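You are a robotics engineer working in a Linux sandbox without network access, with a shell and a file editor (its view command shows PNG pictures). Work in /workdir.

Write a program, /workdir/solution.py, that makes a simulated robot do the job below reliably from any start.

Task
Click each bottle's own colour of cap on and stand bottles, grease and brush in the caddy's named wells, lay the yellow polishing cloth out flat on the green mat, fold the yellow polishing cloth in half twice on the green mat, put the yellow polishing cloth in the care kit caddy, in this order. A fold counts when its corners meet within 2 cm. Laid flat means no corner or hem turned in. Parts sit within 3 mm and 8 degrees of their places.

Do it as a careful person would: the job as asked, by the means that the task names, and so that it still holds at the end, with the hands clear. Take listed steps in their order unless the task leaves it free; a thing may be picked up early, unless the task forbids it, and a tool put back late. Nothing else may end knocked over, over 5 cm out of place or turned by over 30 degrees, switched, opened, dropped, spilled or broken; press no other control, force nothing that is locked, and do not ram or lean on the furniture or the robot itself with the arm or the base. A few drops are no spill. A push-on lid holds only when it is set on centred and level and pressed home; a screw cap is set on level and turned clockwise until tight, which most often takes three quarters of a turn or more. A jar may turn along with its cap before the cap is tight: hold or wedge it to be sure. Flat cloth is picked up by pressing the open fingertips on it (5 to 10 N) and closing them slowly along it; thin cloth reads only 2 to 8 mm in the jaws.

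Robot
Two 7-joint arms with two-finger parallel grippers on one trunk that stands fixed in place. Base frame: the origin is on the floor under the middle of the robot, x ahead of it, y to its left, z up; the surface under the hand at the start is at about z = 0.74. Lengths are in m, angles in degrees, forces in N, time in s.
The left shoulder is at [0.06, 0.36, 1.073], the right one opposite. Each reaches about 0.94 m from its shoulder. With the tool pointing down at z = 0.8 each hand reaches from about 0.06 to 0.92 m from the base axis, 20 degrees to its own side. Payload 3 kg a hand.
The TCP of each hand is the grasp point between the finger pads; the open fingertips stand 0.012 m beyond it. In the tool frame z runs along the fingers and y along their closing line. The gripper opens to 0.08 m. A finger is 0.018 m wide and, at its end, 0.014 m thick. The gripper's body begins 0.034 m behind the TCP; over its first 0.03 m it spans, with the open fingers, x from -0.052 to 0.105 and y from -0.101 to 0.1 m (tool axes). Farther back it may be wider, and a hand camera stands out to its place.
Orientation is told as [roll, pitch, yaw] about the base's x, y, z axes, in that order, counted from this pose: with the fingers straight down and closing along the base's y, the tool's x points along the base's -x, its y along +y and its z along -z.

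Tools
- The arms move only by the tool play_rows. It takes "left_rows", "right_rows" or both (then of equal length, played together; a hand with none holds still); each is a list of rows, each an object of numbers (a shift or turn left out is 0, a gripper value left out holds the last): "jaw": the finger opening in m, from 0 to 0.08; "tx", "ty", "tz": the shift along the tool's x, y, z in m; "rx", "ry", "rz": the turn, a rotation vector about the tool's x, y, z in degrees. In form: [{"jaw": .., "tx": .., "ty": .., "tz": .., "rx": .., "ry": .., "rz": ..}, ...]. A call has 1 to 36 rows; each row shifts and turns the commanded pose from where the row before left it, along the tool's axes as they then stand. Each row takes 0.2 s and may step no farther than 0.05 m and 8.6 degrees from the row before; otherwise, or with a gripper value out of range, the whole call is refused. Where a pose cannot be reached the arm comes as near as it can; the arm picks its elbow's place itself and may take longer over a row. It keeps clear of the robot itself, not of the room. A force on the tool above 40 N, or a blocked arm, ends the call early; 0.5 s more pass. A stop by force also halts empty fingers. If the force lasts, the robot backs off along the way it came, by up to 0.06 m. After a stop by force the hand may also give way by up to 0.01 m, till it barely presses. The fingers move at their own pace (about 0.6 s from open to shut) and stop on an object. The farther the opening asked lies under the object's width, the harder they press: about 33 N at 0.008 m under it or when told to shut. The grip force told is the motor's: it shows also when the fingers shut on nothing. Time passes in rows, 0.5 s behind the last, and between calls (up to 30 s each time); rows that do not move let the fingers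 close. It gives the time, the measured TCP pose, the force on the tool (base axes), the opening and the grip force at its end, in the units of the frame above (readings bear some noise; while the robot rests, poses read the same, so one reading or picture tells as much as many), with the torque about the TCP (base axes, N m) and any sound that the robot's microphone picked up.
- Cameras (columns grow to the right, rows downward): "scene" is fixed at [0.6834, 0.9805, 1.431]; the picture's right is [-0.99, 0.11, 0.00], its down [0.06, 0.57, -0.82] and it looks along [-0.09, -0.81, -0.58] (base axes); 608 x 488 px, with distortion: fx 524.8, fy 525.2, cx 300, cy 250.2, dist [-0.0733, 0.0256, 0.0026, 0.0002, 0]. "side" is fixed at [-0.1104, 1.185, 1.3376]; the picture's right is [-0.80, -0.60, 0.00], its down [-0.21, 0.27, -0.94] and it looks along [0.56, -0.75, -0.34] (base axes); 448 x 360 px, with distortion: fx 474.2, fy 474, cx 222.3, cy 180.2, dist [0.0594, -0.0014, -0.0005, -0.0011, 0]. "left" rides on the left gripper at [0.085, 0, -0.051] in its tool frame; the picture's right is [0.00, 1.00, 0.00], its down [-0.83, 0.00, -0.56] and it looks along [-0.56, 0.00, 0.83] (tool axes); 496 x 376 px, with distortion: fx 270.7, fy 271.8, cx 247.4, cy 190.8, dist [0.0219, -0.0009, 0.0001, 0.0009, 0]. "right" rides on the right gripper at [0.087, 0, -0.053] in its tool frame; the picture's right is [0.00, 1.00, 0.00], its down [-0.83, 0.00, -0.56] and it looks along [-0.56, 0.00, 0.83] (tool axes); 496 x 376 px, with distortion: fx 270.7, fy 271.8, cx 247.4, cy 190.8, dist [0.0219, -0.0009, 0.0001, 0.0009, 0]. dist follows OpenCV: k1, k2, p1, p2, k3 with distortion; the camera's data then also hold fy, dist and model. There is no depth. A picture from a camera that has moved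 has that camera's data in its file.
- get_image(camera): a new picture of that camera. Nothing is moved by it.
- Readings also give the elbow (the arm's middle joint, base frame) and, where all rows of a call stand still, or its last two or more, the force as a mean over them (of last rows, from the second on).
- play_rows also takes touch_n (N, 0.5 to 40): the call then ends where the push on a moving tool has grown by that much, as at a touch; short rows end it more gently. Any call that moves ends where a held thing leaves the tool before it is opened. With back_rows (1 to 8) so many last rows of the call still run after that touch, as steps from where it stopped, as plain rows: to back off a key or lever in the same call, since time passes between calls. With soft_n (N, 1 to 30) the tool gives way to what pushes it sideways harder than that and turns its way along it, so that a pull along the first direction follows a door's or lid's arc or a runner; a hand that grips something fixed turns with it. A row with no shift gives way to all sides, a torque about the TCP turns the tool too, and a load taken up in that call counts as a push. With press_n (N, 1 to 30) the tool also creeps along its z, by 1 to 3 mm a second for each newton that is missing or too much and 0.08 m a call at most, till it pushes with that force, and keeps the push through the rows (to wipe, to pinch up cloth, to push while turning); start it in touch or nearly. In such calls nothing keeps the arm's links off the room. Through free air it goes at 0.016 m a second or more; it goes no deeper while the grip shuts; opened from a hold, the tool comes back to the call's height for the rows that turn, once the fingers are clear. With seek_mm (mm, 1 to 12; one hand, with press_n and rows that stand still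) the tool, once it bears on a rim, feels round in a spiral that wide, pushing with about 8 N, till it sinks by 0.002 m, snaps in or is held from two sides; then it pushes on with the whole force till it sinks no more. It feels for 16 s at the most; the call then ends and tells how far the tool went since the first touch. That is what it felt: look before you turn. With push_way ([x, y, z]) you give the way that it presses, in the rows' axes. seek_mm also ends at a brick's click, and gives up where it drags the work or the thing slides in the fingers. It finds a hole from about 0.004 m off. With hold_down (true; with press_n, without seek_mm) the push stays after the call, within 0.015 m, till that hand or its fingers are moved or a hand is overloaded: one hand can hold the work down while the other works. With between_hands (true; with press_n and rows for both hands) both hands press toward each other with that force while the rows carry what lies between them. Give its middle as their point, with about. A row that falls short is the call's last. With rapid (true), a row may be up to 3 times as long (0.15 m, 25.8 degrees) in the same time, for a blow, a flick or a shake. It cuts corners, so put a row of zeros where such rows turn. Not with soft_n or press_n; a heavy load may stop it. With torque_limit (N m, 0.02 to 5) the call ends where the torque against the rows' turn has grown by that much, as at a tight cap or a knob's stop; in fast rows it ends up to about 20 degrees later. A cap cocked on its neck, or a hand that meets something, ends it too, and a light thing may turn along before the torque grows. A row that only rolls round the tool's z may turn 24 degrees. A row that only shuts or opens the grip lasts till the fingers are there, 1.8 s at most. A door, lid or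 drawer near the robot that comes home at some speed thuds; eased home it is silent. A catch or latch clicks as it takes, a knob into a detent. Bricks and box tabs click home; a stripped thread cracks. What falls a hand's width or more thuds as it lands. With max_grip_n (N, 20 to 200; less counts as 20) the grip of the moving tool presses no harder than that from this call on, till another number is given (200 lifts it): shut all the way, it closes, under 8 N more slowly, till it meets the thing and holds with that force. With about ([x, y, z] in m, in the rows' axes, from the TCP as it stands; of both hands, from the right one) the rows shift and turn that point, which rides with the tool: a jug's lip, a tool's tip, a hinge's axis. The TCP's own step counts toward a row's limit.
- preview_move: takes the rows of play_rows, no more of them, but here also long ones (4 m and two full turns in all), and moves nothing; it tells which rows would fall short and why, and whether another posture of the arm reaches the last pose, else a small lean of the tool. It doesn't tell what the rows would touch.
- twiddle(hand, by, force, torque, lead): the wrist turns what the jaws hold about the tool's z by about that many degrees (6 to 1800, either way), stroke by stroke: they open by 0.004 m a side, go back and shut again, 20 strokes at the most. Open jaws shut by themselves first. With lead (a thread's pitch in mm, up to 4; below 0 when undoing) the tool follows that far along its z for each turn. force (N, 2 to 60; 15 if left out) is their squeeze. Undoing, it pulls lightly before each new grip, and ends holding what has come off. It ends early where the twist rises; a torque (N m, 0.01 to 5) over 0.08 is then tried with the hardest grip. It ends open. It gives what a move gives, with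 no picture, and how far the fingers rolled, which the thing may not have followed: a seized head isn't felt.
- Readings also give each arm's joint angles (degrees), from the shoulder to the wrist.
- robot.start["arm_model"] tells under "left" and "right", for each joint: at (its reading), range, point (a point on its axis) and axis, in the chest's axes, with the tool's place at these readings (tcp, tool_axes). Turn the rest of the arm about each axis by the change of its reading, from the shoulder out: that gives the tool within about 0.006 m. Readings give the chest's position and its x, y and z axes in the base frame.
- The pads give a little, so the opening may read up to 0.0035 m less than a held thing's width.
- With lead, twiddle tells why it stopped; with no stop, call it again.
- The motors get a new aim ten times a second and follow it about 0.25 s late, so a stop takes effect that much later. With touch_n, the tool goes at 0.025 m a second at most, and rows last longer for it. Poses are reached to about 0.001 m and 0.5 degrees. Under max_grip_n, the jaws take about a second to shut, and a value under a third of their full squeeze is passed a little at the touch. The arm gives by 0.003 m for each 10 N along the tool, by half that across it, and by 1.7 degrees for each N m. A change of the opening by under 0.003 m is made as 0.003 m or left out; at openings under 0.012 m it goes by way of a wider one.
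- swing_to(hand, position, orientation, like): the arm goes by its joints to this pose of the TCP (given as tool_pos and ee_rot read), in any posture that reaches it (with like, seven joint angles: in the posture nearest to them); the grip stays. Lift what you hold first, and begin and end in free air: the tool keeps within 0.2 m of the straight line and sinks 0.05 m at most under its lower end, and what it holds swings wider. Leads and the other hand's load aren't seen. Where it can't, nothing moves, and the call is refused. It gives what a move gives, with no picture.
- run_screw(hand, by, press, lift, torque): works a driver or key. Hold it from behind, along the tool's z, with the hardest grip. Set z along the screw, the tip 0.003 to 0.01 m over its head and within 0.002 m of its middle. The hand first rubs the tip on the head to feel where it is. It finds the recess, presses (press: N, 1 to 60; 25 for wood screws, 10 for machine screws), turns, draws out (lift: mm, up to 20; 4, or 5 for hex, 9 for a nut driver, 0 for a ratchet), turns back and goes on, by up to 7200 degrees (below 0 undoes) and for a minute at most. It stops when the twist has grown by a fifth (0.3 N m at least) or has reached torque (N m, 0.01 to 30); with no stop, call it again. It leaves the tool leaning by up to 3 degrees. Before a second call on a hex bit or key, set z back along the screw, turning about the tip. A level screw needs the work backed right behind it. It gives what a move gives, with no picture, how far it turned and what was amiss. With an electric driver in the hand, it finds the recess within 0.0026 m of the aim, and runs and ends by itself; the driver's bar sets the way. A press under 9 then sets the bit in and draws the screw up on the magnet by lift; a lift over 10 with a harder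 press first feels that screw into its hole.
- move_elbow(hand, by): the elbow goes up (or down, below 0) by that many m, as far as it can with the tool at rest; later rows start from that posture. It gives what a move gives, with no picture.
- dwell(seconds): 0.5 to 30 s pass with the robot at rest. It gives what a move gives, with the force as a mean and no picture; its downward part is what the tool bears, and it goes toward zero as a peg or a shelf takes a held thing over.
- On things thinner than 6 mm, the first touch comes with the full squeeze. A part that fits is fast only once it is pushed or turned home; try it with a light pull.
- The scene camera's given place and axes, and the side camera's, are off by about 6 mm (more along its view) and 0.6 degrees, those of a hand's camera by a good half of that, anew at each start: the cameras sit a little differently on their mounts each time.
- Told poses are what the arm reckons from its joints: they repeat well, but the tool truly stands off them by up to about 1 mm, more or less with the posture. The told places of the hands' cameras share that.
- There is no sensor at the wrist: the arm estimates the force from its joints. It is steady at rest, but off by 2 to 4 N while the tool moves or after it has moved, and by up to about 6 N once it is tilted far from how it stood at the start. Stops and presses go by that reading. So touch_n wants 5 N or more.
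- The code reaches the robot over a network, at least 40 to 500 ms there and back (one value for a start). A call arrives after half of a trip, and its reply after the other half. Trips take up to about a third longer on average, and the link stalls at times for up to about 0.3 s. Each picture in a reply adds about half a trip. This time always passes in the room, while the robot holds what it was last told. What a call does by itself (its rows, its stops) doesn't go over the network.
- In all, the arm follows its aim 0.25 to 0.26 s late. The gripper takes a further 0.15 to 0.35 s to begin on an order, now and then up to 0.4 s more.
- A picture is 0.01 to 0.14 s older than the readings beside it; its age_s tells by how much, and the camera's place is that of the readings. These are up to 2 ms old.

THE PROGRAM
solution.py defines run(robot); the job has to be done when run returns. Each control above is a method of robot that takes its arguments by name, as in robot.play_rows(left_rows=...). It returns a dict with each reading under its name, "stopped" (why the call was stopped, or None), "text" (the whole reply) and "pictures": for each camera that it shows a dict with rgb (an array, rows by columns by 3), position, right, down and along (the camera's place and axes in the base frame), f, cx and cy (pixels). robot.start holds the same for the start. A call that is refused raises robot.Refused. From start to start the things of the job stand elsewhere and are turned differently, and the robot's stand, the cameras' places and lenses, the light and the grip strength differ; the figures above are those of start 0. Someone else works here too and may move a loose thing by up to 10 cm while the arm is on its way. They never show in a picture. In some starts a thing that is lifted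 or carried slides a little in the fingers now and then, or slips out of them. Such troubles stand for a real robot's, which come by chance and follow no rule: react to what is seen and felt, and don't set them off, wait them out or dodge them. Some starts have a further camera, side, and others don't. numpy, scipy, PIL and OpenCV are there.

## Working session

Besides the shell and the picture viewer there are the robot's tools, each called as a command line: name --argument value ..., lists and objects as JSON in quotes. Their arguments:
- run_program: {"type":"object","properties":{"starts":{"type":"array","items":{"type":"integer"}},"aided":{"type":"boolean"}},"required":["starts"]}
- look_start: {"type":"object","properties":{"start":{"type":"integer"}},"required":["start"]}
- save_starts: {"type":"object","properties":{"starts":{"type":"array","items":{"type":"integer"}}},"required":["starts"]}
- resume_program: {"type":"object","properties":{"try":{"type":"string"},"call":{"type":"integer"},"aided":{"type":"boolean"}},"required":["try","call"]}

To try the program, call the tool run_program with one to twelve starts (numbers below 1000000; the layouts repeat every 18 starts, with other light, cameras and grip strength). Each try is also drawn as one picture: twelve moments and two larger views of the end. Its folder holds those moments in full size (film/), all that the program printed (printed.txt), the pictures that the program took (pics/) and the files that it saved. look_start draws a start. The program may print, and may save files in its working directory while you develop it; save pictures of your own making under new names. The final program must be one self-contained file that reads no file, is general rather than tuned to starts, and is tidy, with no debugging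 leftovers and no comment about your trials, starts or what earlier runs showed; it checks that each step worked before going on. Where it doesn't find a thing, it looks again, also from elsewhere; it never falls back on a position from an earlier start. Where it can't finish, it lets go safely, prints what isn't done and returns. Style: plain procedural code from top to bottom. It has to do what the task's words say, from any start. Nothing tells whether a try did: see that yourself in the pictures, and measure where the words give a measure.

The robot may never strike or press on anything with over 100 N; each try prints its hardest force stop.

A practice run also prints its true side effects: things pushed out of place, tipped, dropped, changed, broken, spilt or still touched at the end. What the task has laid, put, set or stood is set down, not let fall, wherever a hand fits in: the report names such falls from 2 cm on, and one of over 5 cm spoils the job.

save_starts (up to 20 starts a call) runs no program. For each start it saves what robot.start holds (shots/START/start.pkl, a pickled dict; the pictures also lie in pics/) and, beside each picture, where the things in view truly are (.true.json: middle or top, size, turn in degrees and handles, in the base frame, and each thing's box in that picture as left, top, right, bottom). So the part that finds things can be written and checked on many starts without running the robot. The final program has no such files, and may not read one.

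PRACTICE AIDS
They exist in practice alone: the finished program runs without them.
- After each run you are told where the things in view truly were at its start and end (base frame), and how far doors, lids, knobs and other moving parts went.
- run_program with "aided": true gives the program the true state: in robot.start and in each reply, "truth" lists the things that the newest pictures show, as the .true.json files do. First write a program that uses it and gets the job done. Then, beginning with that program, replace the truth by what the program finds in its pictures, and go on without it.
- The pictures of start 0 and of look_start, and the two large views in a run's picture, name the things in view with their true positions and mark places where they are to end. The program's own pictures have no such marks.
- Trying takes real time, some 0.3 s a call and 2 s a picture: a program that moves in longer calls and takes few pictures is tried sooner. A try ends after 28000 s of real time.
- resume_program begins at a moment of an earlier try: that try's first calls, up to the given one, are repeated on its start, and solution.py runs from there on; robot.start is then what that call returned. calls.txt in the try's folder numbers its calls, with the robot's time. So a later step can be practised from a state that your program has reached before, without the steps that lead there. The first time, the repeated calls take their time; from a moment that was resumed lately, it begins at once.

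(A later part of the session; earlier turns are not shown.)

```bash
cd /workdir; cat src/dev.py; cat src/exp2.py; cat t22.py; cat dry.py; cat mkres.py; cat last.sh; cat t23.py; cat off.py; cat build.sh
```

```text
# ---- development only
import sys, pickle, time, traceback, functools
LOG=[]; CALLS=[]; TRUTH=[]; DEPTH=[0]
_call=call
def call(control, **a):
    r=_call(control, **a)
    if r.get('truth'): TRUTH[:]=r['truth']
    if control=='get_image':
        p=dict(r['pictures'][a['camera']]); p['rgb']=cv2.imencode('.png',p['rgb'])[1]
        LOG.append(dict(cam=a['camera'],pic=p,truth=r.get('truth'),S={k:v for k,v in readings.items() if k not in('pictures','text','truth')},
                        world=pickle.dumps({k:v for k,v in world.items() if k!='heap_grid'}),mounts=dict(mounts),aims=dict(aims),by=[f.name for f in traceback.extract_stack()[-7:-2]]))
    else:
        CALLS.append(dict(control=control,a={k:(v if not k.endswith('_rows') else len(v)) for k,v in a.items()},S={k:v for k,v in readings.items() if k not in('pictures','truth','arm_model')},aims=dict(aims),by=[f.name for f in traceback.extract_stack()[-7:-1]],n=len(LOG)))
        extra=[l[:150] for l in r['text'].split('\n') if not l.startswith(('left_','right_','chest','t:','left joints','right joints')) and 'as much as was asked' not in l]
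        if extra: print('  '*DEPTH[0]+'!',r['t'],extra)
    return r
def short(x):
    if isinstance(x,np.ndarray): return str(np.round(x,4).tolist()) if x.size<13 else 'arr'
    if isinstance(x,dict): return ('cloth(%.4f,%s,%s)'%(x['area'],x['whole'],[(np.round(bench_coords(c['at']),3).tolist(),round(c['quality'],2)) for c in x['corners']]) if 'outline' in x else 'corner(%s,%.2f)'%(np.round(bench_coords(x['at']),3).tolist(),x['quality']) if 'quality' in x else '{'+','.join(f'{k}:{short(v)}' for k,v in x.items())+'}' if len(x)<8 else 'dict')
    if isinstance(x,(tuple,list,set)): return '('+','.join(short(v) for v in list(x)[:8])+')'
    if isinstance(x,(float,np.floating)): return '%.4f'%x
    return 'fn' if callable(x) else str(x)
def traced(name):
    f=globals()[name]
    def g(*a,**k):
        print('  '*DEPTH[0]+name,short(a),'t',readings.get('t'),'#%d'%len(LOG)); DEPTH[0]+=1
        try: r=f(*a,**k)
        finally: DEPTH[0]-=1
        if r is not None: print('  '*DEPTH[0]+' ->',short(r))
        return r
    globals()[name]=g
def traced1(name):
    f=globals()[name]
    def g(*a,**k):
        r=f(*a,**k); print('  '*DEPTH[0]+name,short(a),'->',short(r),'t',readings.get('t'),'#%d'%len(LOG)); return r
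    globals()[name]=g
def traced0(name):
    f=globals()[name]
    def g(*a,**k):
        print('  '*DEPTH[0]+'C|',name); DEPTH[0]+=1
        try: return f(*a,**k)
        finally: DEPTH[0]-=1
    globals()[name]=g
for n in 'search calibrate pick shift set_down click_cap stand_in_well into_well recover'.split(): traced(n)
for n in 'lower note_things'.split(): traced1(n)
for n in 'take_one_corner take_second_corner take_both_corners fold turn_strip stow_cloth'.split(): traced0(n)
def bc(p): return np.round([*bench_coords(p),p[2]-MAT_TOP],3).tolist()
def true_cloth():
    t=[t for t in TRUTH if t['name']=='yellow polishing cloth']
    return (np.array(t[0]['own_corners']),t[0]['lies_open']) if t else (None,None)
def say(*a): print('  '*DEPTH[0]+'C|',*a)
_see=see_cloth
def see_cloth(*a):
    cl=_see(*a); C,o=true_cloth()
    if C is not None:
        ids=lambda p:min((round(distance(p,c)*1000),k) for k,c in enumerate(C))
        r=rectangle(cl['outline'])
        say('see #%d t%.0f open %.2f area %.2f box %.3fx%.3f'%(len(LOG)-1,readings['t'],o,cl['area']/SIDE**2,r[2],r[3]),'gaps',[round(1000*float(np.linalg.norm(a-b))) for a,b in itertools.combinations(C,2)],
            'corners',' '.join('q%.2f:%s'%(c['quality'],'%d@%d'%ids(c['at'])[::-1] if ids(c['at'])[0]<20 else '-') for c in cl['corners'] if c['quality']>0.1 or ids(c['at'])[0]<10))
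    return cl
_see0=_see
def held(tag):
    look('scene'); C,o=true_cloth()
    if C is not None: say(tag,'#%d'%(len(LOG)-1),*['%s w%.1f %s'%(h[0],1000*width(h),' '.join('c%d%s'%(k,(1000*(c-measured(h)[0])@measured(h)[1]).round().astype(int).tolist()) for k,c in enumerate(C) if np.linalg.norm(c-measured(h)[0])<0.06)) for h in sorted(world['pinched'])])
_pinch=pinch
def pinch(*a,**k):
    try: return _pinch(*a,**k)
    finally: held('pinch')
_hang=hang_taut
def hang_taut(*a):
    s0=sweep_of(aims)['span']; s=_hang(*a); held('taut %.3f -> %.3f base %s way %.0f line %.0f L%s R%s'%(s0,s['span']+0.01,bench_coords(s['base']).round(3),s['way']-world['mat_yaw'],s['line']-world['mat_yaw'],s['left'],s['right'])); return s
_low=lower_corner
def lower_corner(hand,near,outward,way):
    p=_low(hand,near,outward,way); C,_=true_cloth(); ax=np.array([way,outward])
    if C is not None: say('lower',hand,'#%d'%(len(LOG)-1),'shift',(1000*ax@(p-near)).round(),'true-seen',[(1000*np.r_[ax@(c[:2]-p),c[2]-MAT_TOP]).round().tolist() for c in C if distance(c,p)<0.04 and c[2]<MAT_TOP+0.028])
    return p
_fold=lay_over
def lay_over(sweep,layers):
    _fold(sweep,layers); look('scene'); C,_=true_cloth(); ax=np.array([heading(world['spine']),heading(world['spine']+90)])
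    if C is not None: say('folded #%d'%(len(LOG)-1),[(1000*np.r_[ax@(c[:2]-world['cloth'])+[SIDE/4,0],c[2]-MAT_TOP]).round().astype(int).tolist() for c in C],'gaps',[round(1000*float(np.linalg.norm(a-b))) for a,b in itertools.combinations(C,2)])
_again=corner_again
def corner_again(view,corner,eye):
    p=_again(view,corner,eye); C,_=true_cloth(); ax=np.array([corner['inward'],heading(angle_of(corner['inward'])+90)])
    if C is not None: say('again',view['camera'],'#%d'%(len(LOG)-1),'moved',(1000*ax@(p-corner['at'])).round(),'true',[(1000*np.r_[ax@(c[:2]-p),c[2]-MAT_TOP]).round().tolist() for c in C if distance(c,p)<0.03])
    return p
def resumed(r):
    global robot
    robot=r; st=pickle.loads(STATE); readings.update(st['S']); readings.update(r.start); world.update(st['world']); world['pinched']=set(world['pinched']); world.setdefault('leading',[]); mounts.update(st['mounts'])
    world['heap_grid']=make_grid(bench_point(-0.1,-0.15),world['mat_yaw'],0.5,0.36,0.01)
    aims.update({h:measured_pose(h) for h in HANDS})
    for h in HANDS:
        if h not in mounts: calibrate(h)
    exec(RESUME)
STATE=None; SPREAD_TRIES=10
_run=run
def run(r):
    out=sys.stdout; sys.stdout=open('out.txt','w',buffering=1)
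    try: (resumed if STATE else _run)(r)
    except Exception: traceback.print_exc(file=sys.stdout); print(traceback.format_exc()[-300:],file=out)
    finally: print(mounts); pickle.dump(LOG,open('log.pkl','wb')); pickle.dump(CALLS,open('calls.pkl','wb'))
TRIES=3

def crease(force=12, jaw=0.02, count=4, inside=0.008):
    cloth = see_cloth()
    middle, yaw, length, _ = rectangle(cloth['outline'])
    outward = heading(world['spine'] + wrap(yaw + 90 - world['spine'], 180))
    edge = np.percentile((cloth['outline'] - middle) @ outward, 85)
    hand = strong_hand(); points = clutter('yellow', 'orange')
    for k, along in enumerate((np.arange(count) + 0.5) / count * SIDE - SIDE / 2):
        spot = middle + (edge - inside) * outward + along * heading(yaw)
        pose = cheapest(poses_at(hand, at_height(spot, MAT_TOP + TIP), [yaw - 90, yaw + 90], jaw, points, range(-30, 31, 6)))[1]
        if k == 0: travel(hand, shifted(pose, dz=0.05), jaw=jaw)
        move(hand, shifted(pose, dz=0.045), shifted(pose, dz=0.006), step=0.015)
        call('play_rows', **{hand + '_rows': [{}] * 6}, press_n=force)
        aims[hand] = measured_pose(hand); say('crease z %.4f' % (aims[hand][2] - TIP - MAT_TOP), readings[hand + '_force'])
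        move(hand, shifted(pose, dz=0.045), step=0.02)
def side_look(span=0.2):
    cloth = see_cloth()
    middle, yaw, length, _ = rectangle(cloth['outline'])
    for end in (-1, 1):
        try: look_at(at_height(middle + end * 0.1 * heading(yaw), MAT_TOP), span, tilts=(30, 20))
        except Trouble: pass
    look('scene')
def corners_now(tag, sweep, cam='left'):
    look(cam); C,_=true_cloth(); ax=np.array([heading(sweep['way']),heading(sweep['line'])])
    say(tag,'#%d'%(len(LOG)-1),[(1000*np.r_[ax@(c[:2]-sweep['base']),c[2]-MAT_TOP]).round().astype(int).tolist() for c in C])
def land_test(up=0.021, along=0.011, opening=0.016, keep=1.0, pre=None):
    s=sweep_of(aims); way=s['line']+wrap(world['mat_yaw']-90-s['line']); way=s['line']+90*np.sign(wrap(way-s['line']))
    sweep={**s,'way':way,'base':s['base']-0.04*heading(way)}
    sweep=on_lower_corners(sweep,2)
    follow([station(sweep, along+0.012, up+0.012), station(sweep, along, up)], step=0.008)
    corners_now('landed',sweep)
    move_hands({h:[station(sweep,along-keep*opening/2,up)[h]]*2 for h in HANDS},jaw=opening)
    corners_now('opened',sweep)
    move_hands({h:[station(sweep,along-keep*opening/2,up+0.015)[h]] for h in HANDS},step=0.008)
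    corners_now('raised',sweep)
    move_hands({h:[station(sweep,along-keep*opening/2,up+0.04)[h]] for h in HANDS},step=0.015)
    corners_now('clear',sweep); corners_now('clear',sweep,'right')
def held_sweep(way_bench, turn=0.0):
    s=sweep_of(aims); line=s['line']+turn; way=line+90*np.sign(wrap(world['mat_yaw']+way_bench-line))
    s={**s,'line':line,'way':way,'base':s['base']-FOLD_PATH[0,0]*heading(way)}
    s['left'][1]=24; s['right'][1]=24
    return s
def packet(cloth, open_side):
    """corner where the four corners lie, the way to the fold, the way to the first fold"""
    middle, yaw, _, _ = rectangle(cloth['outline'])
    way = heading(world['spine'] + wrap(yaw - world['spine'], 90))
    tip = max(box_tips(cloth), key=lambda t: (t['at'] - middle) @ (open_side - way))
    return tip, way, unit(-2 * tip['inward'] / 2 ** 0.5 + way) * -1
def report(tag):
    look('scene'); C,_=true_cloth(); ax=np.array([heading(world['spine']),heading(world['spine']+90)])
    say(tag,[(1000*np.r_[ax@(c[:2]-C[0,:2]),c[2]-MAT_TOP]).round().astype(int).tolist() for c in C],'gaps',[round(1000*float(np.linalg.norm(a-b))) for a,b in itertools.combinations(C,2)])
def stroke(open_side, back=0.05, aside=0.03, length=0.015, force=5):
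    hand = strong_hand(); cloth = see_cloth(0.3); tip, way, inward = packet(cloth, open_side)
    spot = tip['at'] + back * way + aside * inward
    pose = cheapest(poses_at(hand, at_height(spot, MAT_TOP + TIP + 0.005), angle_of(way) + np.array([0, 180]), 0.0, clutter('yellow', 'orange')))[1]
    travel(hand, shifted(pose, dz=0.05), jaw=0.0); report('before')
    move(hand, shifted(pose, dz=0.008), step=0.015)
    call('play_rows', **{hand + '_rows': [{}] * 6}, press_n=force); aims[hand] = measured_pose(hand); report('pressed %.4f' % (aims[hand][2] - TIP - MAT_TOP))
    move(hand, shifted(aims[hand], *-length * way), step=0.003, press_n=force); report('dragged')
    move(hand, shifted(aims[hand], dz=0.05), step=0.01); report('lifted')
from dry import *
import sys
def sw(s): return 'base %s way %.0f line %.0f span %.3f L%s R%s'%(bench_coords(s['base']).round(3),s['way']-world['mat_yaw'],s['line']-world['mat_yaw'],s['span'],s['left'],s['right'])
_ps=G['plan_sweep']; LAST=[None]
def ps(*a,**k):
    t=time.time(); r=_ps(*a,**k); LAST[0]=r; print('     plan',sw(r),'gap %.3f'%min(arms_gap(station(r,*p)) for p in a[1]),'lean',[round(max(np.linalg.norm(station(r,*p)[h][4:]) for p in a[1])) for h in HANDS],'%.1fs'%(time.time()-t)); return r
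G['plan_sweep']=ps
_p=G['pinch']
def pn(*a): _p(*a); print('     pinch',[show(h) for h in a[0]])
G['pinch']=pn
G['lower_corner']=lambda h,s,al: s['base']+(s['span']/2+0.009)*heading(s['line'])*(1 if h=='right' else -1)
def rect(s,a,b,w):
    P=[bench_coords(s['base']+x*heading(s['way'])+y*heading(s['way']+90)) for x,y in((a,-w),(b,-w),(b,w),(a,w))]; world['cloth']=bench_point(*np.mean(P,0))[:2]; return polygon(P)
for n in sys.argv[1]:
    setup(STANDS[n]); arm(); print('==',n,weak_hand()); t0=time.time()
    try:
        world['cloth']=bench_point(-0.42,-0.3)[:2]
        CL[0]=polygon([(-0.424,-0.441),(-0.36,-0.36),(-0.369,-0.22),(-0.414,-0.199),(-0.479,-0.278)])
        take_one_corner(see_cloth()); print('  laid',show('left'),show('right'),list(world['pinched']))
        if not world['pinched']:
            a=bench_coords(holding_spot()); m=bench_coords(world['cloth']); d=unit(m-a); e=np.array([-d[1],d[0]])
            CL[0]=polygon([a,a+0.26*d-0.07*e,a+0.33*d,a+0.26*d+0.07*e]); c=cheapest((distance(c['at'],bench_point(*(a+0.33*d))),c) for c in CL[0]['corners'])[1]
            for k in CL[0]['corners']: k['quality']=1.0*(k is c)
            take_one_corner(see_cloth()); print('  laid',show('left'),show('right'),list(world['pinched']))
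        if not world['pinched']:
            a=bench_coords(holding_spot()); m=bench_coords(world['cloth']); d=unit(m-a); e=np.array([-d[1],d[0]])
            CL[0]=polygon([a,a+0.26*d-0.07*e,a+0.33*d,a+0.26*d+0.07*e])
            for k in CL[0]['corners']: k['quality']=1.0
            take_one_corner(see_cloth()); print('  laid',show('left'),show('right'),list(world['pinched']))
        a=bench_coords(aims[weak_hand()]); m=bench_coords(world['cloth']); d=unit(m-a); e=np.array([-d[1],d[0]])
        CL[0]=polygon([a,a+0.26*d-0.07*e,a+0.35*d,a+0.26*d+0.07*e]); STRETCH[0]=0.31
        for c in CL[0]['corners']: c['quality']*=0.2
        take_second_corner(see_cloth()); print('  two',show('left'),show('right'),list(world['pinched']))
        a=bench_coords(aims[weak_hand()]); b=bench_coords(aims[OTHER[weak_hand()]]); d=unit(b-a); e=unit(bench_coords(world['cloth'])-(a+b)/2)
        P=[a,a+0.2*d+0.17*e,a+0.31*d+0.01*e]
        CL[0]=polygon(P if d[0]*e[1]-d[1]*e[0]>0 else P[::-1]); STRETCH[0]=0.26
        take_second_corner(see_cloth()); print('  two',list(world['pinched']))
        CL[0]=rect(LAST[0],-0.135,0.135,0.135); print('  relay',take_both_corners(see_cloth()))
        CL[0]=rect(LAST[0],-0.135,0.135,0.135); print('  fold1',lies_flat(CL[0])); fold(1)
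        CL[0]=rect(LAST[0],-0.0,0.135,0.135); print('  turn'); turn_strip(); print('    ',show(strong_hand()))
        CL[0]=rect(LAST[0],-0.02,0.25,0.0675); STRETCH[0]=0.117; print('  fold2'); fold(2)
        CL[0]=rect(LAST[0],-0.0,0.135,0.0675); print('  stow'); stow_cloth(); print('    ',show(strong_hand()))
    except Trouble as e: print('  TROUBLE',e)
    print('  time',round(time.time()-t0,1))
# kinematic dry run
from off import *
G=load(*all_parts()); globals().update(G)
def setup(s):
    st=pickle.load(open(f'shots/{s}/start.pkl','rb')); readings.update(st); world.clear(); T=start_truth(s)+start_truth(s+18)
    world.update(shoulders={hand: np.array(st['arm_model'][hand]['point'][0]) for hand in HANDS},parts={}, held={}, pinched=set(), leading=[], capped={'oil':1,'wash':1}, stowed=set(WELLS))
    G['measured_pose']=measured_pose; G['measured']=measured; G['width']=width; aims.update({hand: measured_pose(hand) for hand in HANDS}); mounts.clear(); G['hiding']=hiding
    class R: start=st
    G['robot']=R; find_bench()
    for c in('left','right'): note_heaps(prepared(st['pictures'][c],c))
    t=[t for t in T if t['name']=='care kit caddy' and 'centre' in t][0]; world['caddy']=np.r_[t['centre'][:2],t['yaw']+180]
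    t=[t for t in T if t['name']=='green mat'][0]; world['mat']=np.array(t['top'][:2]); world['mat_yaw']=t['yaw']-90
    for n in WELLS: world['parts'][n]=well_place(n)
    world['heaps']['yellow'][:]=0
    G.update(measured=lambda h:(aims[h][:3],tool_axes(aims[h])),width=lambda h:0.0035,hiding=lambda v,*a:v); return T
STRETCH=[0.24]; VERB=[0]
def fake_move(paths,step=0.04,turn=7.0,jaw=None,rest=0,**o):
    import traceback
    pts=clutter('yellow','orange'); now=dict(aims); worst=[1,1,0]
    if o.get('touch_n')==5 and len(world['pinched'])==2 and len(paths)==1:
        h=list(paths)[0]; g=paths[h][-1]; p=aims[OTHER[h]][:2]+STRETCH[0]*unit((g-aims[OTHER[h]])[:2]); paths={h:[make_pose(at_height(p,g[2]),g[3],g[4:])]}
    elif o.get('touch_n')==5:
        paths={h:[make_pose(at_height(p[-1],max(p[-1][2],0.756)),p[-1][3],p[-1][4:])] for h,p in paths.items()}
    for wp in zip(*paths.values()):
        for f in np.linspace(0,1,8)[1:]:
            P=dict(now); P.update({h:now[h]+f*(g-now[h]) for h,g in zip(paths,wp)})
            worst[0]=min(worst[0],arms_gap(P))
            for h in paths:
                worst[1]=min(worst[1],room_gap(P[h],0.03,pts),1 if wrist_clears(h,P[h],pts) else -1)
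                worst[2]=max(worst[2],np.linalg.norm(wrist_of(h,P[h][:3],tool_axes(P[h]))-shoulder(h))-REACH)
        now.update(zip(paths,wp))
    aims.update(now); who=[f.name for f in traceback.extract_stack()[-5:-1] if f.name not in('move','<module>')]
    if worst[0]<0.012 or worst[1]<0.002 or worst[2]>0.006 or VERB[0]: print('    ',who[-2:],list(paths),'arms %.3f room %.3f over %.3f'%tuple(worst), *( [show(h) for h in paths] ))
    return 'touch_n' in o
def show(h): p=aims[h]; return '%s(%.3f,%.3f,%.3f y%.0f l%.0f)'%(h[0],*bench_coords(p),p[2],p[3]-world['mat_yaw'],np.linalg.norm(p[4:]))
def polygon(uv):
    P=np.array([bench_point(*p)[:2] for p in uv]); out=np.concatenate([np.linspace(a,b,max(2,round(distance(a,b)/0.002)),endpoint=False) for a,b in zip(P,np.roll(P,-1,0))])
    return {'outline':out,'whole':True,'area':cv2.contourArea(P.astype(np.float32)),'corners':find_corners(out,np.ones(len(out),bool)),'middle':P.mean(0)}
CL=[None]
G.update(move_hands=fake_move,set_jaws=lambda *a,**k:None,width=lambda h:0.002,raise_elbow=lambda h:None,look=lambda h:None,find_cloth=lambda v:CL[0],note_heaps=lambda v:None,hiding=lambda v,*a:v,
         miss=lambda h,p:np.abs(aims[h]-p).max(),measured=lambda h:(aims[h][:3],tool_axes(aims[h])))
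STANDS={'A':4,'B':1,'C':7,'D':8,'E':13}

def fake_call(control,**a):
    if a.get('press_n'):
        for h in HANDS:
            if h+'_rows' in a: aims[h]=shifted(aims[h],*0.01*tool_axes(aims[h])[:,2])
    return {'stopped':None}
_mp=G['measured_pose']
def arm(): G.update(call=fake_call,measured_pose=lambda h:aims[h],search=lambda *a:None)
# usage: mkres.py RUN LOGINDEX 'code'  -> builds solution.py for resuming; prints the call number
import sys,pickle,os,re
run,k,code=sys.argv[1],int(sys.argv[2]),sys.argv[3]
L=pickle.load(open(f'/workdir/runs/{run}/log.pkl','rb')); l=L[k]
st=dict(S=l['S'],world=pickle.loads(l['world']),mounts=l['mounts'])
open('/workdir/src/state.py','w').write(f'STATE={pickle.dumps(st)!r}\nRESUME={code!r}\n')
os.system('bash /workdir/build.sh src/dev.py src/state.py '+' '.join(sys.argv[4:]))
t=l['S']['t']; print([x.strip() for x in open(f'/workdir/runs/{run}/calls.txt') if 'get_image' in x and abs(float(x.split()[1])-t)<0.8], t)
cd /workdir; r=$(ls runs | sort | tail -1); echo $r; grep 'C|\|Trouble\|Error\|Trying' runs/$r/out.txt | cut -c1-${W:-230}; [ -n "$1" ] && python3 t23.py $r "$@"; true
from off import *
import sys
G=load(*all_parts()); globals().update(G)
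L=log(sys.argv[1]); idx=[int(a) for a in sys.argv[2].split(',')] if ',' in sys.argv[2] else range(*map(int,sys.argv[2].split(':')))
ims=[];tags=[]
for k in idx:
    if k>=len(L): break
    l=L[k]; v=restore(G,l); im=np.clip(v['rgb'],0,255).astype(np.uint8).copy()
    t=[t for t in (l['truth'] or []) if t['name']=='yellow polishing cloth']
    if t and 'own_corners' in t[0]:
        for j,c in enumerate(t[0]['own_corners']):
            p=project(v,np.array(c)); cv2.circle(im,tuple(int(x) for x in p),4,(255,0,0),1); cv2.putText(im,str(j),(int(p[0])+4,int(p[1])),0,0.45,(0,0,255),1)
    if l['cam']=='scene': im=cv2.resize(im[60:436,60:556],(496,376))
    ims.append(im); tags.append(f"{k} {l['cam']} {l['by'][-2] if l['by'][-1] in('look_at',) else l['by'][-1]}")
sheet(ims,int(sys.argv[3]) if len(sys.argv)>3 else 4,scale=float(sys.argv[4]) if len(sys.argv)>4 else 0.8,tags=tags)
import pickle,json,glob,numpy as np,cv2,time,os
def load(*parts):
    src=''.join(open(f'/workdir/src/{p}.py').read() for p in parts); g={}; exec(compile(src,'sol','exec'),g); return g
def all_parts(): return [os.path.basename(f)[:-3] for f in sorted(glob.glob('/workdir/src/p[0-9]_*.py'))]
def start_truth(s):
    T={}
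    for f in glob.glob(f'/workdir/shots/{s}/pics/*.true.json'):
        d=json.load(open(f)); d=d['things'] if 'things' in d else list(d.values())[0]
        for t in d: T[(t['name'],tuple(t.get('centre',t.get('top'))))]=t
    return list(T.values())
def restore(G,l):
    G['readings'].update(l['S']); w=G['world']; w.clear(); w.update(pickle.loads(l['world'])); G['mounts'].clear(); G['mounts'].update(l['mounts']); G['aims'].update(l['aims'])
    if 'mat' in w: w['heap_grid']=G['make_grid'](G['bench_point'](-0.1,-0.15),w['mat_yaw'],0.5,0.36,0.01)
    p=dict(l['pic']); p['rgb']=cv2.imdecode(p['rgb'],1); return G['prepared'](p,l['cam'])
def log(run): return pickle.load(open(f'/workdir/runs/{run}/log.pkl','rb'))
def sheet(ims,cols,out='/workdir/v/a.png',scale=1.0,tags=None):
    ims=[np.clip(i,0,255).astype(np.uint8) for i in ims]; ims=[np.dstack([i]*3) if i.ndim==2 else i.copy() for i in ims]
    ims=[cv2.resize(i,None,fx=scale,fy=scale,interpolation=cv2.INTER_AREA) for i in ims]
    h=max(i.shape[0] for i in ims); w=max(i.shape[1] for i in ims); W=np.zeros((h*((len(ims)+cols-1)//cols),w*cols,3),np.uint8)
    for k,i in enumerate(ims):
        if tags: cv2.putText(i,str(tags[k]),(3,13),0,0.45,(255,0,255),1,cv2.LINE_AA)
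        W[h*(k//cols):h*(k//cols)+i.shape[0],w*(k%cols):w*(k%cols)+i.shape[1]]=i
    cv2.imwrite(out,W[...,::-1])
cd /workdir; cat src/p[0-9]_*.py $@ > solution.py; python3 -m pyflakes solution.py 2>/dev/null | head; python3 -c "import solution"
```

```bash
cd /workdir; cat src/p2_vision.py
```

```text
# ---------------------------------------------------------------- pictures

def prepared(picture, camera):
    """A picture with its camera's pose as arrays, its colour maps, and the pixels that no finger hides."""
    view = {'camera': camera, 'rgb': balanced(picture['rgb'].astype(np.float32)),
            'told': (np.array(picture['position']), np.array([picture[name] for name in ('right', 'down', 'along')])),
            'lens': np.array([[picture['f'], 0, picture['cx']], [0, picture.get('fy', picture['f']), picture['cy']], [0, 0, 1]]),
            'dist': np.array(picture.get('dist', np.zeros(5)), float)}
    view = mounted(view, mounts.get(camera, np.zeros(6)))
    view.update(colour_maps(view['rgb']), free=np.ones(view['rgb'].shape[:2], np.float32))
    if camera in HANDS:
        pose = measured_pose(camera)
        for box in hand_boxes(width(camera))[len(HAND_BOXES):]:
            view = hiding(view, box_corners(pose, [box]))
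    return view


def hiding(view, points, margin=4):
    """The view without the patch that some points span."""
    free, hull = view['free'].copy(), cv2.convexHull(project(view, points).astype(np.int32))
    cv2.polylines(cv2.fillConvexPoly(free, hull, 0.0), [hull], True, 0.0, 2 * margin)
    return {**view, 'free': free}


def mounted(view, mount):
    """The view with its camera shifted (mm) and turned (degrees) in its own axes."""
    point, axes = view['told']
    turn = Rotation.from_rotvec(mount[3:], degrees=True).as_matrix()
    return {**view, 'at': point + mount[:3] @ axes / 1000, 'axes': turn.T @ axes}


def look(camera):
    return prepared(call('get_image', camera=camera)['pictures'][camera], camera)


def ramp(value, low, high):
    return np.clip((value - low) / (high - low), 0, 1).astype(np.float32)


def balanced(rgb):
    """The picture without the colour cast that its grey things show."""
    pixels = rgb[::4, ::4].reshape(-1, 3)
    top = pixels.max(axis=1)
    grey = (top > 50) & (top < 240) & (pixels.min(axis=1) > 0.68 * top) & (pixels @ [-0.5, 1, -0.5] < 0.07 * top)
    if grey.sum() < 200:
        return rgb
    cast = np.median(pixels[grey] / pixels[grey].mean(axis=1, keepdims=True), axis=0)
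    glare = ramp(rgb.min(axis=2, keepdims=True), 225, 250)
    return rgb / (cast + glare * (cast.min() - cast))


def colour_maps(rgb):
    """For each colour of the job, how surely each pixel has it (0 to 1)."""
    r, g, b = cv2.GaussianBlur(rgb, (0, 0), 0.7).transpose(2, 0, 1)
    top, low = np.maximum(np.maximum(r, g), b) + 10, np.minimum(np.minimum(r, g), b)
    redness = (r - g) / np.maximum(r - b, 1)
    warm = ramp((r - b) / top, 0.25, 0.45)
    greenness = g - (r + b) / 2
    greenish = ramp(greenness / top, 0.07, 0.13) * ramp((g - np.maximum(r, b)) / top, 0.0, 0.06)
    of_mat = greenness[(greenish > 0.9) & (greenness < 0.22 * top)]
    glaring = ramp(greenness / (np.percentile(of_mat, 80) if len(of_mat) > 3000 else 20), 1.25, 1.55)
    return {'blue': ramp((b - np.maximum(r, 0.9 * g)) / np.minimum(top, 150), 0.14, 0.32), 'mat': greenish,
            'green': greenish * np.maximum(ramp(greenness / top, 0.235, 0.3), glaring),
            'yellow': warm * ramp(redness, 0.46, 0.41) * ramp((g - b) / top, 0.22, 0.32),
            'wood': warm * ramp(redness, 0.36, 0.41) * ramp(redness, 0.64, 0.58),
            'orange': warm * ramp(redness, 0.58, 0.64),
            'grey': ramp((top - 10 - low) / top, 0.3, 0.2), 'light': np.log(low + 10),
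            'cream': np.log(low + 10) + 1.5 * np.clip(np.log((r + 10) / (b + 10)), -0.1, 0.1)}


def project(view, points):
    local = (np.asarray(points, float) - view['at']) @ view['axes'].T
    x, y = np.moveaxis(local[..., :2] / np.maximum(local[..., 2:], 1e-3), -1, 0)
    k1, k2, p1, p2, k3 = view['dist']
    r2 = np.minimum(x * x + y * y, 4.0)
    gain = 1 + k1 * r2 + k2 * r2 ** 2 + k3 * r2 ** 3
    bent = np.stack([x * gain + 2 * p1 * x * y + p2 * (r2 + 2 * x * x), y * gain + p1 * (r2 + 2 * y * y) + 2 * p2 * x * y], -1)
    return np.clip(bent * np.diag(view['lens'])[:2] + view['lens'][:2, 2], -2000, 2000)


def on_level(view, pixels, z):
    """Where the rays through some pixels meet the level z."""
    flat = cv2.undistortPoints(np.asarray(pixels, float).reshape(-1, 1, 2), view['lens'], view['dist']).reshape(-1, 2)
    rays = np.column_stack([flat, np.ones(len(flat))]) @ view['axes']
    return view['at'][:2] + rays[:, :2] * (np.reshape(z, (-1, 1)) - view['at'][2]) / np.minimum(rays[:, 2:], -1e-3)


def make_grid(middle, yaw, half_length, half_width, cell):
    """Level points in rows and columns; the columns advance along the yaw."""
    along, across = (np.arange(-round(half / cell), round(half / cell) + 1) * cell for half in (half_length, half_width))
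    return middle[:2] + along[None, :, None] * heading(yaw) + across[:, None, None] * heading(yaw + 90)


def grid_points(grid, cells):
    return grid[0, 0] + np.asarray(cells, float) @ np.array([grid[0, 1] - grid[0, 0], grid[1, 0] - grid[0, 0]])


def grid_cells(grid, points):
    return (points - grid[0, 0]) @ np.linalg.inv(np.array([grid[0, 1] - grid[0, 0], grid[1, 0] - grid[0, 0]]))


def from_above(view, grid, z, *names):
    """The named maps of a view as they would look from straight above, if all lay on the level z."""
    pixels = project(view, np.dstack([grid, np.full(grid.shape[:2], z)])).astype(np.float32)
    return [cv2.remap(view[name], pixels, None, cv2.INTER_LINEAR) for name in names]


def disc(radius):
    return cv2.getStructuringElement(cv2.MORPH_ELLIPSE, (2 * radius + 1, 2 * radius + 1))


def blobs(mask, least=1):
    """The connected patches of a mask, largest first, each as its cells (column, row)."""
    count, labels, stats, _ = cv2.connectedComponentsWithStats(mask.astype(np.uint8))
    order = [k for k in 1 + np.argsort(-stats[1:count, cv2.CC_STAT_AREA]) if stats[k, cv2.CC_STAT_AREA] >= least]
    return [np.argwhere(labels == k)[:, ::-1] for k in order[:40]]


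def rectangle(points):
    """Middle, yaw of the long side, length and breadth of the least rectangle round some points."""
    middle, (a, b), yaw = cv2.minAreaRect((points * 1000).astype(np.float32))
    return np.array(middle) / 1000, yaw if a >= b else yaw + 90, max(a, b) / 1000, min(a, b) / 1000


# ---------------------------------------------------------------- finding the mat, the wall and the caddy

def find_mat(views):
    """The mat's middle and the yaw of its long side, pointing away from the robot; None if it isn't seen."""
    grid = make_grid(np.array([0.65, 0.0]), 0, 0.6, 1.0, 0.004)
    best = None
    for view in views:
        green = cv2.morphologyEx((from_above(view, grid, MAT_TOP, 'mat')[0] > 0.5).astype(np.uint8), cv2.MORPH_OPEN, disc(7))
        for cells in blobs(green, 3000)[:1]:
            middle, yaw, length, breadth = rectangle(grid_points(grid, cells))
            error = abs(length - MAT_SIZE[0]) + abs(breadth - MAT_SIZE[1]) + (0 if view['camera'] in HANDS else 0.015)
            yaw = angle_of(middle) + wrap(yaw - angle_of(middle), 180)
            if error < 0.12 and (best is None or error < best[0]):
                best = error, middle + (MAT_SIZE[0] - length) / 2 * heading(yaw), yaw
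    return best and best[1:]


def find_wall(views):
    """The v of the bench's back edge: the first long step in brightness behind the mat."""
    grid = make_grid(bench_point(-0.1, -0.55), world['mat_yaw'], 0.4, 0.2, 0.004)
    edges = []
    for view in views:
        light, free, grey = from_above(view, grid, TABLE, 'light', 'free', 'grey')
        clear = cv2.erode((free * grey > 0.5).astype(np.uint8), disc(3)) > 0
        steps = np.where(clear, cv2.Sobel(cv2.GaussianBlur(light, (0, 0), 1.5), -1, 0, 1) / 8, np.nan)
        profile = np.array([abs(np.nanmedian(row)) if np.isfinite(row).sum() > 30 else 0.0 for row in steps])
        strong = np.flatnonzero(profile > max(0.012, 0.5 * profile.max()))
        if len(strong):
            edges.append(bench_coords(grid[strong[-1], 0])[1] - 0.005)
    return float(np.median(edges)) if edges else None


def find_words(view, middle, reach):
    """White words on a dark ground near a point: for each its pixel, its place and its length."""
    grid = make_grid(middle, 0, reach, reach, 0.0006)
    light, free, grey = from_above(view, grid, CADDY_TOP, 'light', 'free', 'grey')
    ground = cv2.morphologyEx(cv2.GaussianBlur(light, (0, 0), 1.0), cv2.MORPH_OPEN, disc(12))
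    shine = np.clip(np.exp(light - ground) - 1.2, 0, None) * (grey > 0.3)
    letters = (shine > np.maximum(0.3, 0.3 * cv2.dilate(shine, disc(8)))).astype(np.uint8)
    inside = cv2.erode((free > 0.5).astype(np.uint8), disc(4))
    words = []
    for cells in blobs(cv2.morphologyEx(letters, cv2.MORPH_CLOSE, disc(4)), 300):
        place, yaw, length, breadth = rectangle(grid_points(grid, cells))
        if 0.018 < length < 0.07 and 0.005 < breadth < 0.018 and inside[cells[:, 1], cells[:, 0]].all():
            place = grid_points(grid, cells.mean(axis=0))
            words.append({'pixel': project(view, at_height(place, CADDY_TOP)), 'yaw': yaw, 'length': length, 'breadth': breadth})
    return words


def caddy_points(caddy, local):
    """Points of the caddy (u along its row of wells, v toward its tray) in the base frame."""
    return caddy[:2] + np.asarray(local)[..., :2] @ np.array([heading(caddy[2]), heading(caddy[2] + 90)])


def find_caddy(view, near, reach=0.25):
    """The caddy's x, y and yaw from its labels, with the pairs (label, pixel) behind them; or None."""
    words = find_words(view, near, reach)
    pairs = [(k, word, on_level(view, word['pixel'], label[2])[0]) for word in words for k, label in enumerate(LABELS)
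             if abs(word['length'] - label[3]) < 0.003 and abs(word['breadth'] - label[4]) < 0.003]
    best = None
    for (k1, word1, at1), (k2, word2, at2) in itertools.combinations(pairs, 2):
        if k1 == k2 or abs(distance(at1, at2) - distance(LABELS[k1], LABELS[k2])) > 0.004:
            continue
        yaw = angle_of(at2 - at1) - angle_of(LABELS[k2] - LABELS[k1])
        caddy = np.array([*(at1 - caddy_points([0, 0, yaw], LABELS[k1])), yaw])
        agree = [(k, word, at) for k, word, at in pairs
                 if distance(at, caddy_points(caddy, LABELS[k])) < 0.005 and abs(wrap(word['yaw'] - yaw, 180)) < 12]
        score = len(agree) - 50 * sum(abs(word['length'] - LABELS[k, 3]) for k, word, _ in agree)
        if 'caddy' in world:
            score += 0.8 * (abs(wrap(yaw - world['caddy'][2])) < 40)
        if score > 2.4 and (best is None or score > best[0]):
            best = score, caddy, agree
    if best is None:
        return None
    _, caddy, agree = best
    labels, places = LABELS[[k for k, _, _ in agree]], np.array([at for _, _, at in agree])
    caddy = least_squares(lambda guess: 1000 * (caddy_points(guess, labels) - places).ravel(), caddy, loss='soft_l1').x
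    return caddy, [(k, word['pixel']) for k, word, _ in agree]


def fit_mount(sightings, caddy):
    """How a hand's camera sits on its mount, from several views of the labels; also the mean miss in mm."""
    def misses(unknown):
        found = [1000 * (on_level(mounted(view, unknown[:6]), [pixel for _, pixel in seen], LABELS[[k for k, _ in seen], 2])
                         - caddy_points(unknown[6:] * [0.001, 0.001, 1], LABELS[[k for k, _ in seen]])).ravel()
                 for view, seen in sightings]
        return np.concatenate(found + [0.3 * unknown[:6] / [3, 3, 3, 0.35, 0.35, 0.35]])
    fit = least_squares(misses, np.concatenate([np.zeros(6), caddy * [1000, 1000, 1]]), loss='soft_l1', f_scale=0.4)
    return fit.x[:6], np.abs(fit.fun[:-6]).mean()


# ---------------------------------------------------------------- finding the parts

def outline(name, section, yaw):
    """Points round a stretch of a part, given as pairs of height and radius, about the middle of its foot."""
    if name == 'brush':
        flat = np.array([[a, b] for a in np.linspace(-0.03, 0.03, 7) for b in (-0.01, 0.01)]) @ np.array([heading(yaw), heading(yaw + 90)])
        return np.array([[*point, z] for z, _ in section for point in flat])
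    return np.array([[*(radius * heading(angle)), z] for z, radius in section for angle in range(0, 360, 15)])


def stencil(view, grid, level, name, foot, yaw):
    """Weights that add up to 1 where the part's colour should show and to -1 on a band round the part."""
    canvas = np.zeros(grid.shape[:2], np.uint8)
    for coloured, section in sections(name):
        rays = foot + outline(name, section, yaw) - view['at']
        cells = grid_cells(grid, view['at'][:2] + rays[:, :2] * (level - view['at'][2]) / rays[:, 2:])
        cv2.fillConvexPoly(canvas, cv2.convexHull(np.round(cells * 16).astype(np.int32)), 2 if coloured else 1, shift=4)
    band = (cv2.dilate(canvas, disc(round(0.004 / distance(grid[0, 0], grid[0, 1])))) > 0) & (canvas == 0)
    return ((canvas == 2) / max((canvas == 2).sum(), 1) - band / max(band.sum(), 1)).astype(np.float32)


def sections(name):
    """A part's stretches from the foot up, each with whether it bears the part's colour."""
    part = PARTS[name]
    if world['capped'].get(name):
        return part['sections'] + [(True, [(part['seat'], CAP_RADIUS), (part['seat'] + CAP_HEIGHT, CAP_RADIUS)])]
    return part['sections']


def skin(name, foot, yaw):
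    """Points all over a part."""
    profile = np.array([level for _, section in sections(name) for level in section])
    heights = np.linspace(0, profile[-1, 0], 12)
    return foot + outline(name, np.column_stack([heights, np.interp(heights, *profile[np.argsort(profile[:, 0])].T)]), yaw)


def part_height(name):
    return sections(name)[-1][1][-1][0]


def fit_lid(view, foot, reach, cell):
    """Seeks the grease tub's pale round lid by its edge. Gives how well it fits (0 to 1), the foot and a yaw."""
    radius, level = grip_width('grease') / 2, foot[2] + part_height('grease')
    grid = make_grid(foot, 0, reach + radius + 0.004, reach + radius + 0.004, cell)
    cream, free, grey = from_above(view, grid, level, 'cream', 'free', 'grey')
    blur = max(0.8 * cell, (view['at'][2] - level) / view['lens'][0, 0])
    slopes = np.array(np.gradient(cv2.GaussianBlur(cream, (0, 0), blur / cell), cell))[::-1]
    slopes *= cv2.erode(free, disc(1 + round(2 * blur / cell))) / np.hypot(np.linalg.norm(slopes, axis=0), 0.02 / blur)
    offsets = make_grid(np.zeros(2), 0, radius + 0.004, radius + 0.004, cell).transpose(2, 0, 1)
    spans = np.linalg.norm(offsets, axis=0) + 1e-9
    ring, inside = np.exp(-0.5 * ((spans - radius) / blur) ** 2), spans < radius - 0.002
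    scores = sum(cv2.matchTemplate(slope.astype(np.float32), (-offset / spans * ring / ring.sum()).astype(np.float32), cv2.TM_CCORR)
                 for slope, offset in zip(slopes, offsets))
    scores *= ramp(cv2.matchTemplate(grey, (inside / inside.sum()).astype(np.float32), cv2.TM_CCORR), 0.4, 0.7)
    near_best = np.clip(scores - scores.max() + 0.03, 0, None)
    row, column = (np.average(index, weights=near_best) - size // 2 for index, size in zip(np.indices(scores.shape), scores.shape))
    return float(scores.max()), foot + [column * cell, row * cell, 0], 0.0


def fit_part(view, name, foot, yaw=0.0, reach=0.008, cell=0.0005):
    """Slides a part's stencil over a view. Gives how well it fits at best (0 to 1), the foot and the yaw."""
    if name == 'grease':
        return fit_lid(view, foot, reach, cell)
    level = foot[2] + 0.8 * part_height(name)
    slant = distance(foot, view['at']) / max(view['at'][2] - foot[2] - part_height(name), 0.03)
    half = 0.045 + part_height(name) * min(slant, 1.5)
    yaws = yaw + np.arange(-6.0, 6.1, 1.0) if name == 'brush' else [0.0]
    for _ in range(2):
        grid = make_grid(foot, 0, half + reach, half + reach, cell)
        colour, free = from_above(view, grid, level, PARTS[name]['colour'], 'free')
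        margin = round(reach / cell)
        inner = grid[margin:-margin, margin:-margin]
        scores = np.array([cv2.matchTemplate(colour * free, stencil(view, inner, level, name, foot, turn), cv2.TM_CCORR)
                           for turn in yaws])
        near_best = np.clip(scores - scores.max() + 0.01, 0, None)
        turn, row, column = (np.average(index, weights=near_best) for index in np.indices(scores.shape))
        foot, yaw = foot + [(column - margin) * cell, (row - margin) * cell, 0], float(np.interp(turn, range(len(yaws)), yaws))
        reach, yaws = 4 * cell, yaw + np.arange(-2.0, 2.1, 0.5) if name == 'brush' else [0.0]
    return float(scores.max()), foot, yaw


def view_middle(view):
    """The point of the bench in the middle of what a hand's camera sees past the fingers."""
    return on_level(view, [[view['lens'][0, 2], 0.35 * len(view['free'])]], TABLE)[0]


def find_part(view, name):
    """The best fit of a part in a view; None if it isn't there."""
    if name == 'grease':
        guesses = [fit_lid(view, at_height(view_middle(view), TABLE), 0.33, 0.002)[1:]]
    else:
        mask = cv2.morphologyEx((view[PARTS[name]['colour']] * view['free'] > 0.5).astype(np.uint8), cv2.MORPH_OPEN, disc(1))
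        level = TABLE + 0.8 * PARTS[name].get('seat', part_height(name))
        boxes = [rectangle(on_level(view, pixels, level)) for pixels in blobs(mask, 25)]
        guesses = [(middle, yaw) for middle, yaw, length, _ in boxes if length < 0.13]
    fits = [fit_part(view, name, at_height(middle, floor_at(middle)), yaw, 0.02, 0.001) for middle, yaw in guesses if on_bench(middle)]
    fits = [fit_part(view, name, at_height(foot, floor_at(foot)), yaw, 0.003) for score, foot, yaw in fits if score > 0.4]
    best = max(fits, key=lambda fit: fit[0], default=None)
    if best and name == 'grease':
        expected = name in world['parts'] and distance(best[1], world['parts'][name][0]) < 0.015
        return best if best[0] > (0.72 if expected else 0.82) else None
    return best if best and best[0] > 0.55 else None


def on_bench(point):
    u, v = bench_coords(point)
    return -0.7 < u < 0.25 and world['wall'] < v < MAT_SIZE[1] / 2 + 0.05


def caddy_coords(points):
    caddy = world['caddy']
    return (np.asarray(points)[..., :2] - caddy[:2]) @ np.array([heading(caddy[2]), heading(caddy[2] + 90)]).T


def floor_at(point):
    """The height of what a part would stand on at a point."""
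    if 'caddy' in world and (np.abs(caddy_coords(point)) < CADDY_SIZE / 2).all():
        return CADDY_FLOOR
    return MAT_TOP if (np.abs(bench_coords(point)) < MAT_SIZE / 2).all() else TABLE


# ---------------------------------------------------------------- finding the cloth

def find_cloth(view, level=CLOTH_LEVEL):
    """The cloth's outline (anticlockwise, a point every 2 mm), its area, middle and corners; None if it isn't seen."""
    grid = make_grid(view_middle(view), 0, 0.4, 0.4, 0.001)
    yellow, free = from_above(view, grid, level, 'yellow', 'free')
    mask = cv2.morphologyEx((yellow * free > 0.5).astype(np.uint8), cv2.MORPH_CLOSE, disc(1))
    contours = cv2.findContours(cv2.morphologyEx(mask, cv2.MORPH_OPEN, disc(1)), cv2.RETR_EXTERNAL, cv2.CHAIN_APPROX_NONE)[0]
    contour = max(contours, key=cv2.contourArea, default=None)
    if contour is None or cv2.contourArea(contour) < 2000:
        return None
    cells = contour[::1 if cv2.contourArea(contour, True) > 0 else -1, 0].astype(float)
    cells = np.mean([np.roll(cells, k, axis=0) for k in (-1, 0, 1)], axis=0)
    way = np.cumsum(np.linalg.norm(cells - np.roll(cells, 1, axis=0), axis=1))
    cells = np.column_stack([np.interp(np.arange(0, way[-1], 2), way, axis, period=way[-1]) for axis in cells.T])
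    clear = cv2.erode((free > 0.5).astype(np.uint8), disc(4), borderValue=0)[tuple(np.round(cells).astype(int).T[::-1])] > 0
    moments, points = cv2.moments(contour), grid_points(grid, cells)
    return {'outline': points, 'whole': clear.all(), 'area': moments['m00'] * 1e-6, 'corners': find_corners(points, clear),
            'middle': grid_points(grid, [moments['m10'] / moments['m00'], moments['m01'] / moments['m00']])}


def fit_line(points):
    """A point of the line through some points, its direction from the first to the last, and their scatter round it."""
    _, spread, axes = np.linalg.svd(points - points.mean(axis=0))
    return points.mean(axis=0), axes[0] * np.sign(axes[0] @ (points[-1] - points[0])), spread[1] / np.sqrt(len(points))


def find_corners(outline, clear):
    """The tips of an outline, each with how much it looks like a corner of the cloth itself: square, sharp and straight."""
    ahead, behind = ((np.roll(outline, k, axis=0) - outline).T for k in (-8, 8))
    angles = (angle_of(behind) - angle_of(ahead)) % 360
    corners = []
    for k in np.flatnonzero((angles < 145) & (angles <= np.min([np.roll(angles, k) for k in range(-7, 8)], axis=0))):
        if clear[np.arange(k - 8, k + 9) % len(clear)].all():
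            (a, first, bent_a), (b, second, bent_b) = (fit_line(outline[(k + way * np.arange(2, 14)) % len(outline)]) for way in (1, -1))
            angle = (angle_of(second) - angle_of(first)) % 360
            meet = a + first * np.linalg.lstsq(np.column_stack([first, -second]), b - a, rcond=None)[0][0]
            blunt = np.linalg.norm(outline - meet, axis=1).min()
            flaws = ((angle - 90) / 22) ** 2 + (max(blunt - 0.0012, 0) / 0.002) ** 2 + ((bent_a + bent_b) / 0.0015) ** 2
            corners.append({'at': meet if blunt < 0.004 else outline[k], 'inward': heading(angle_of(first) + angle / 2),
                            'quality': float(np.exp(-flaws / 2))})
    return corners


def tip_of(outline, near, outward, reach, pull=0.0):
    """The point of an outline, within a reach of some place, that lies farthest in a direction; None if there is none.

    With some pull, the point of a straight stretch is the one abreast of the place.
    """
    points = outline[np.linalg.norm(outline - near, axis=1) < reach]
    return points[(points @ outward - pull * np.abs((points - near) @ [-outward[1], outward[0]])).argmax()] if len(points) else None


def corner_again(view, corner, eye):
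    """Where a corner lies that was first seen from an eye. It may stand up from the mat, so it is sought along that first ray."""
    cloth, foot, options = find_cloth(view), at_height(corner['at'], CLOTH_LEVEL), []
    for rise in np.arange(0.0, 0.04, 0.002) if cloth else ():
        place = on_level(view, project(view, foot + rise * (eye - foot) / (eye - foot)[2]), CLOTH_LEVEL)[0]
        tip = tip_of(cloth['outline'], place, -corner['inward'], 0.015, 0.4)
        if tip is not None:
            options.append((distance(tip, place) + 0.15 * rise, on_level(view, project(view, at_height(tip, CLOTH_LEVEL)), CLOTH_LEVEL + rise)[0]))
    if not options:
        raise Trouble('the cloth is not where it was seen')
    return cheapest(options)[1]


def box_tips(cloth):
    """The four corners, anticlockwise, of a cloth that is roughly a rectangle; the first two share a short side."""
    middle, yaw, _, _ = rectangle(cloth['outline'])
    return [{'at': tip_of(cloth['outline'], middle, heading(angle), 1.0), 'inward': -heading(angle)} for angle in yaw + np.arange(-45, 270, 90)]
```

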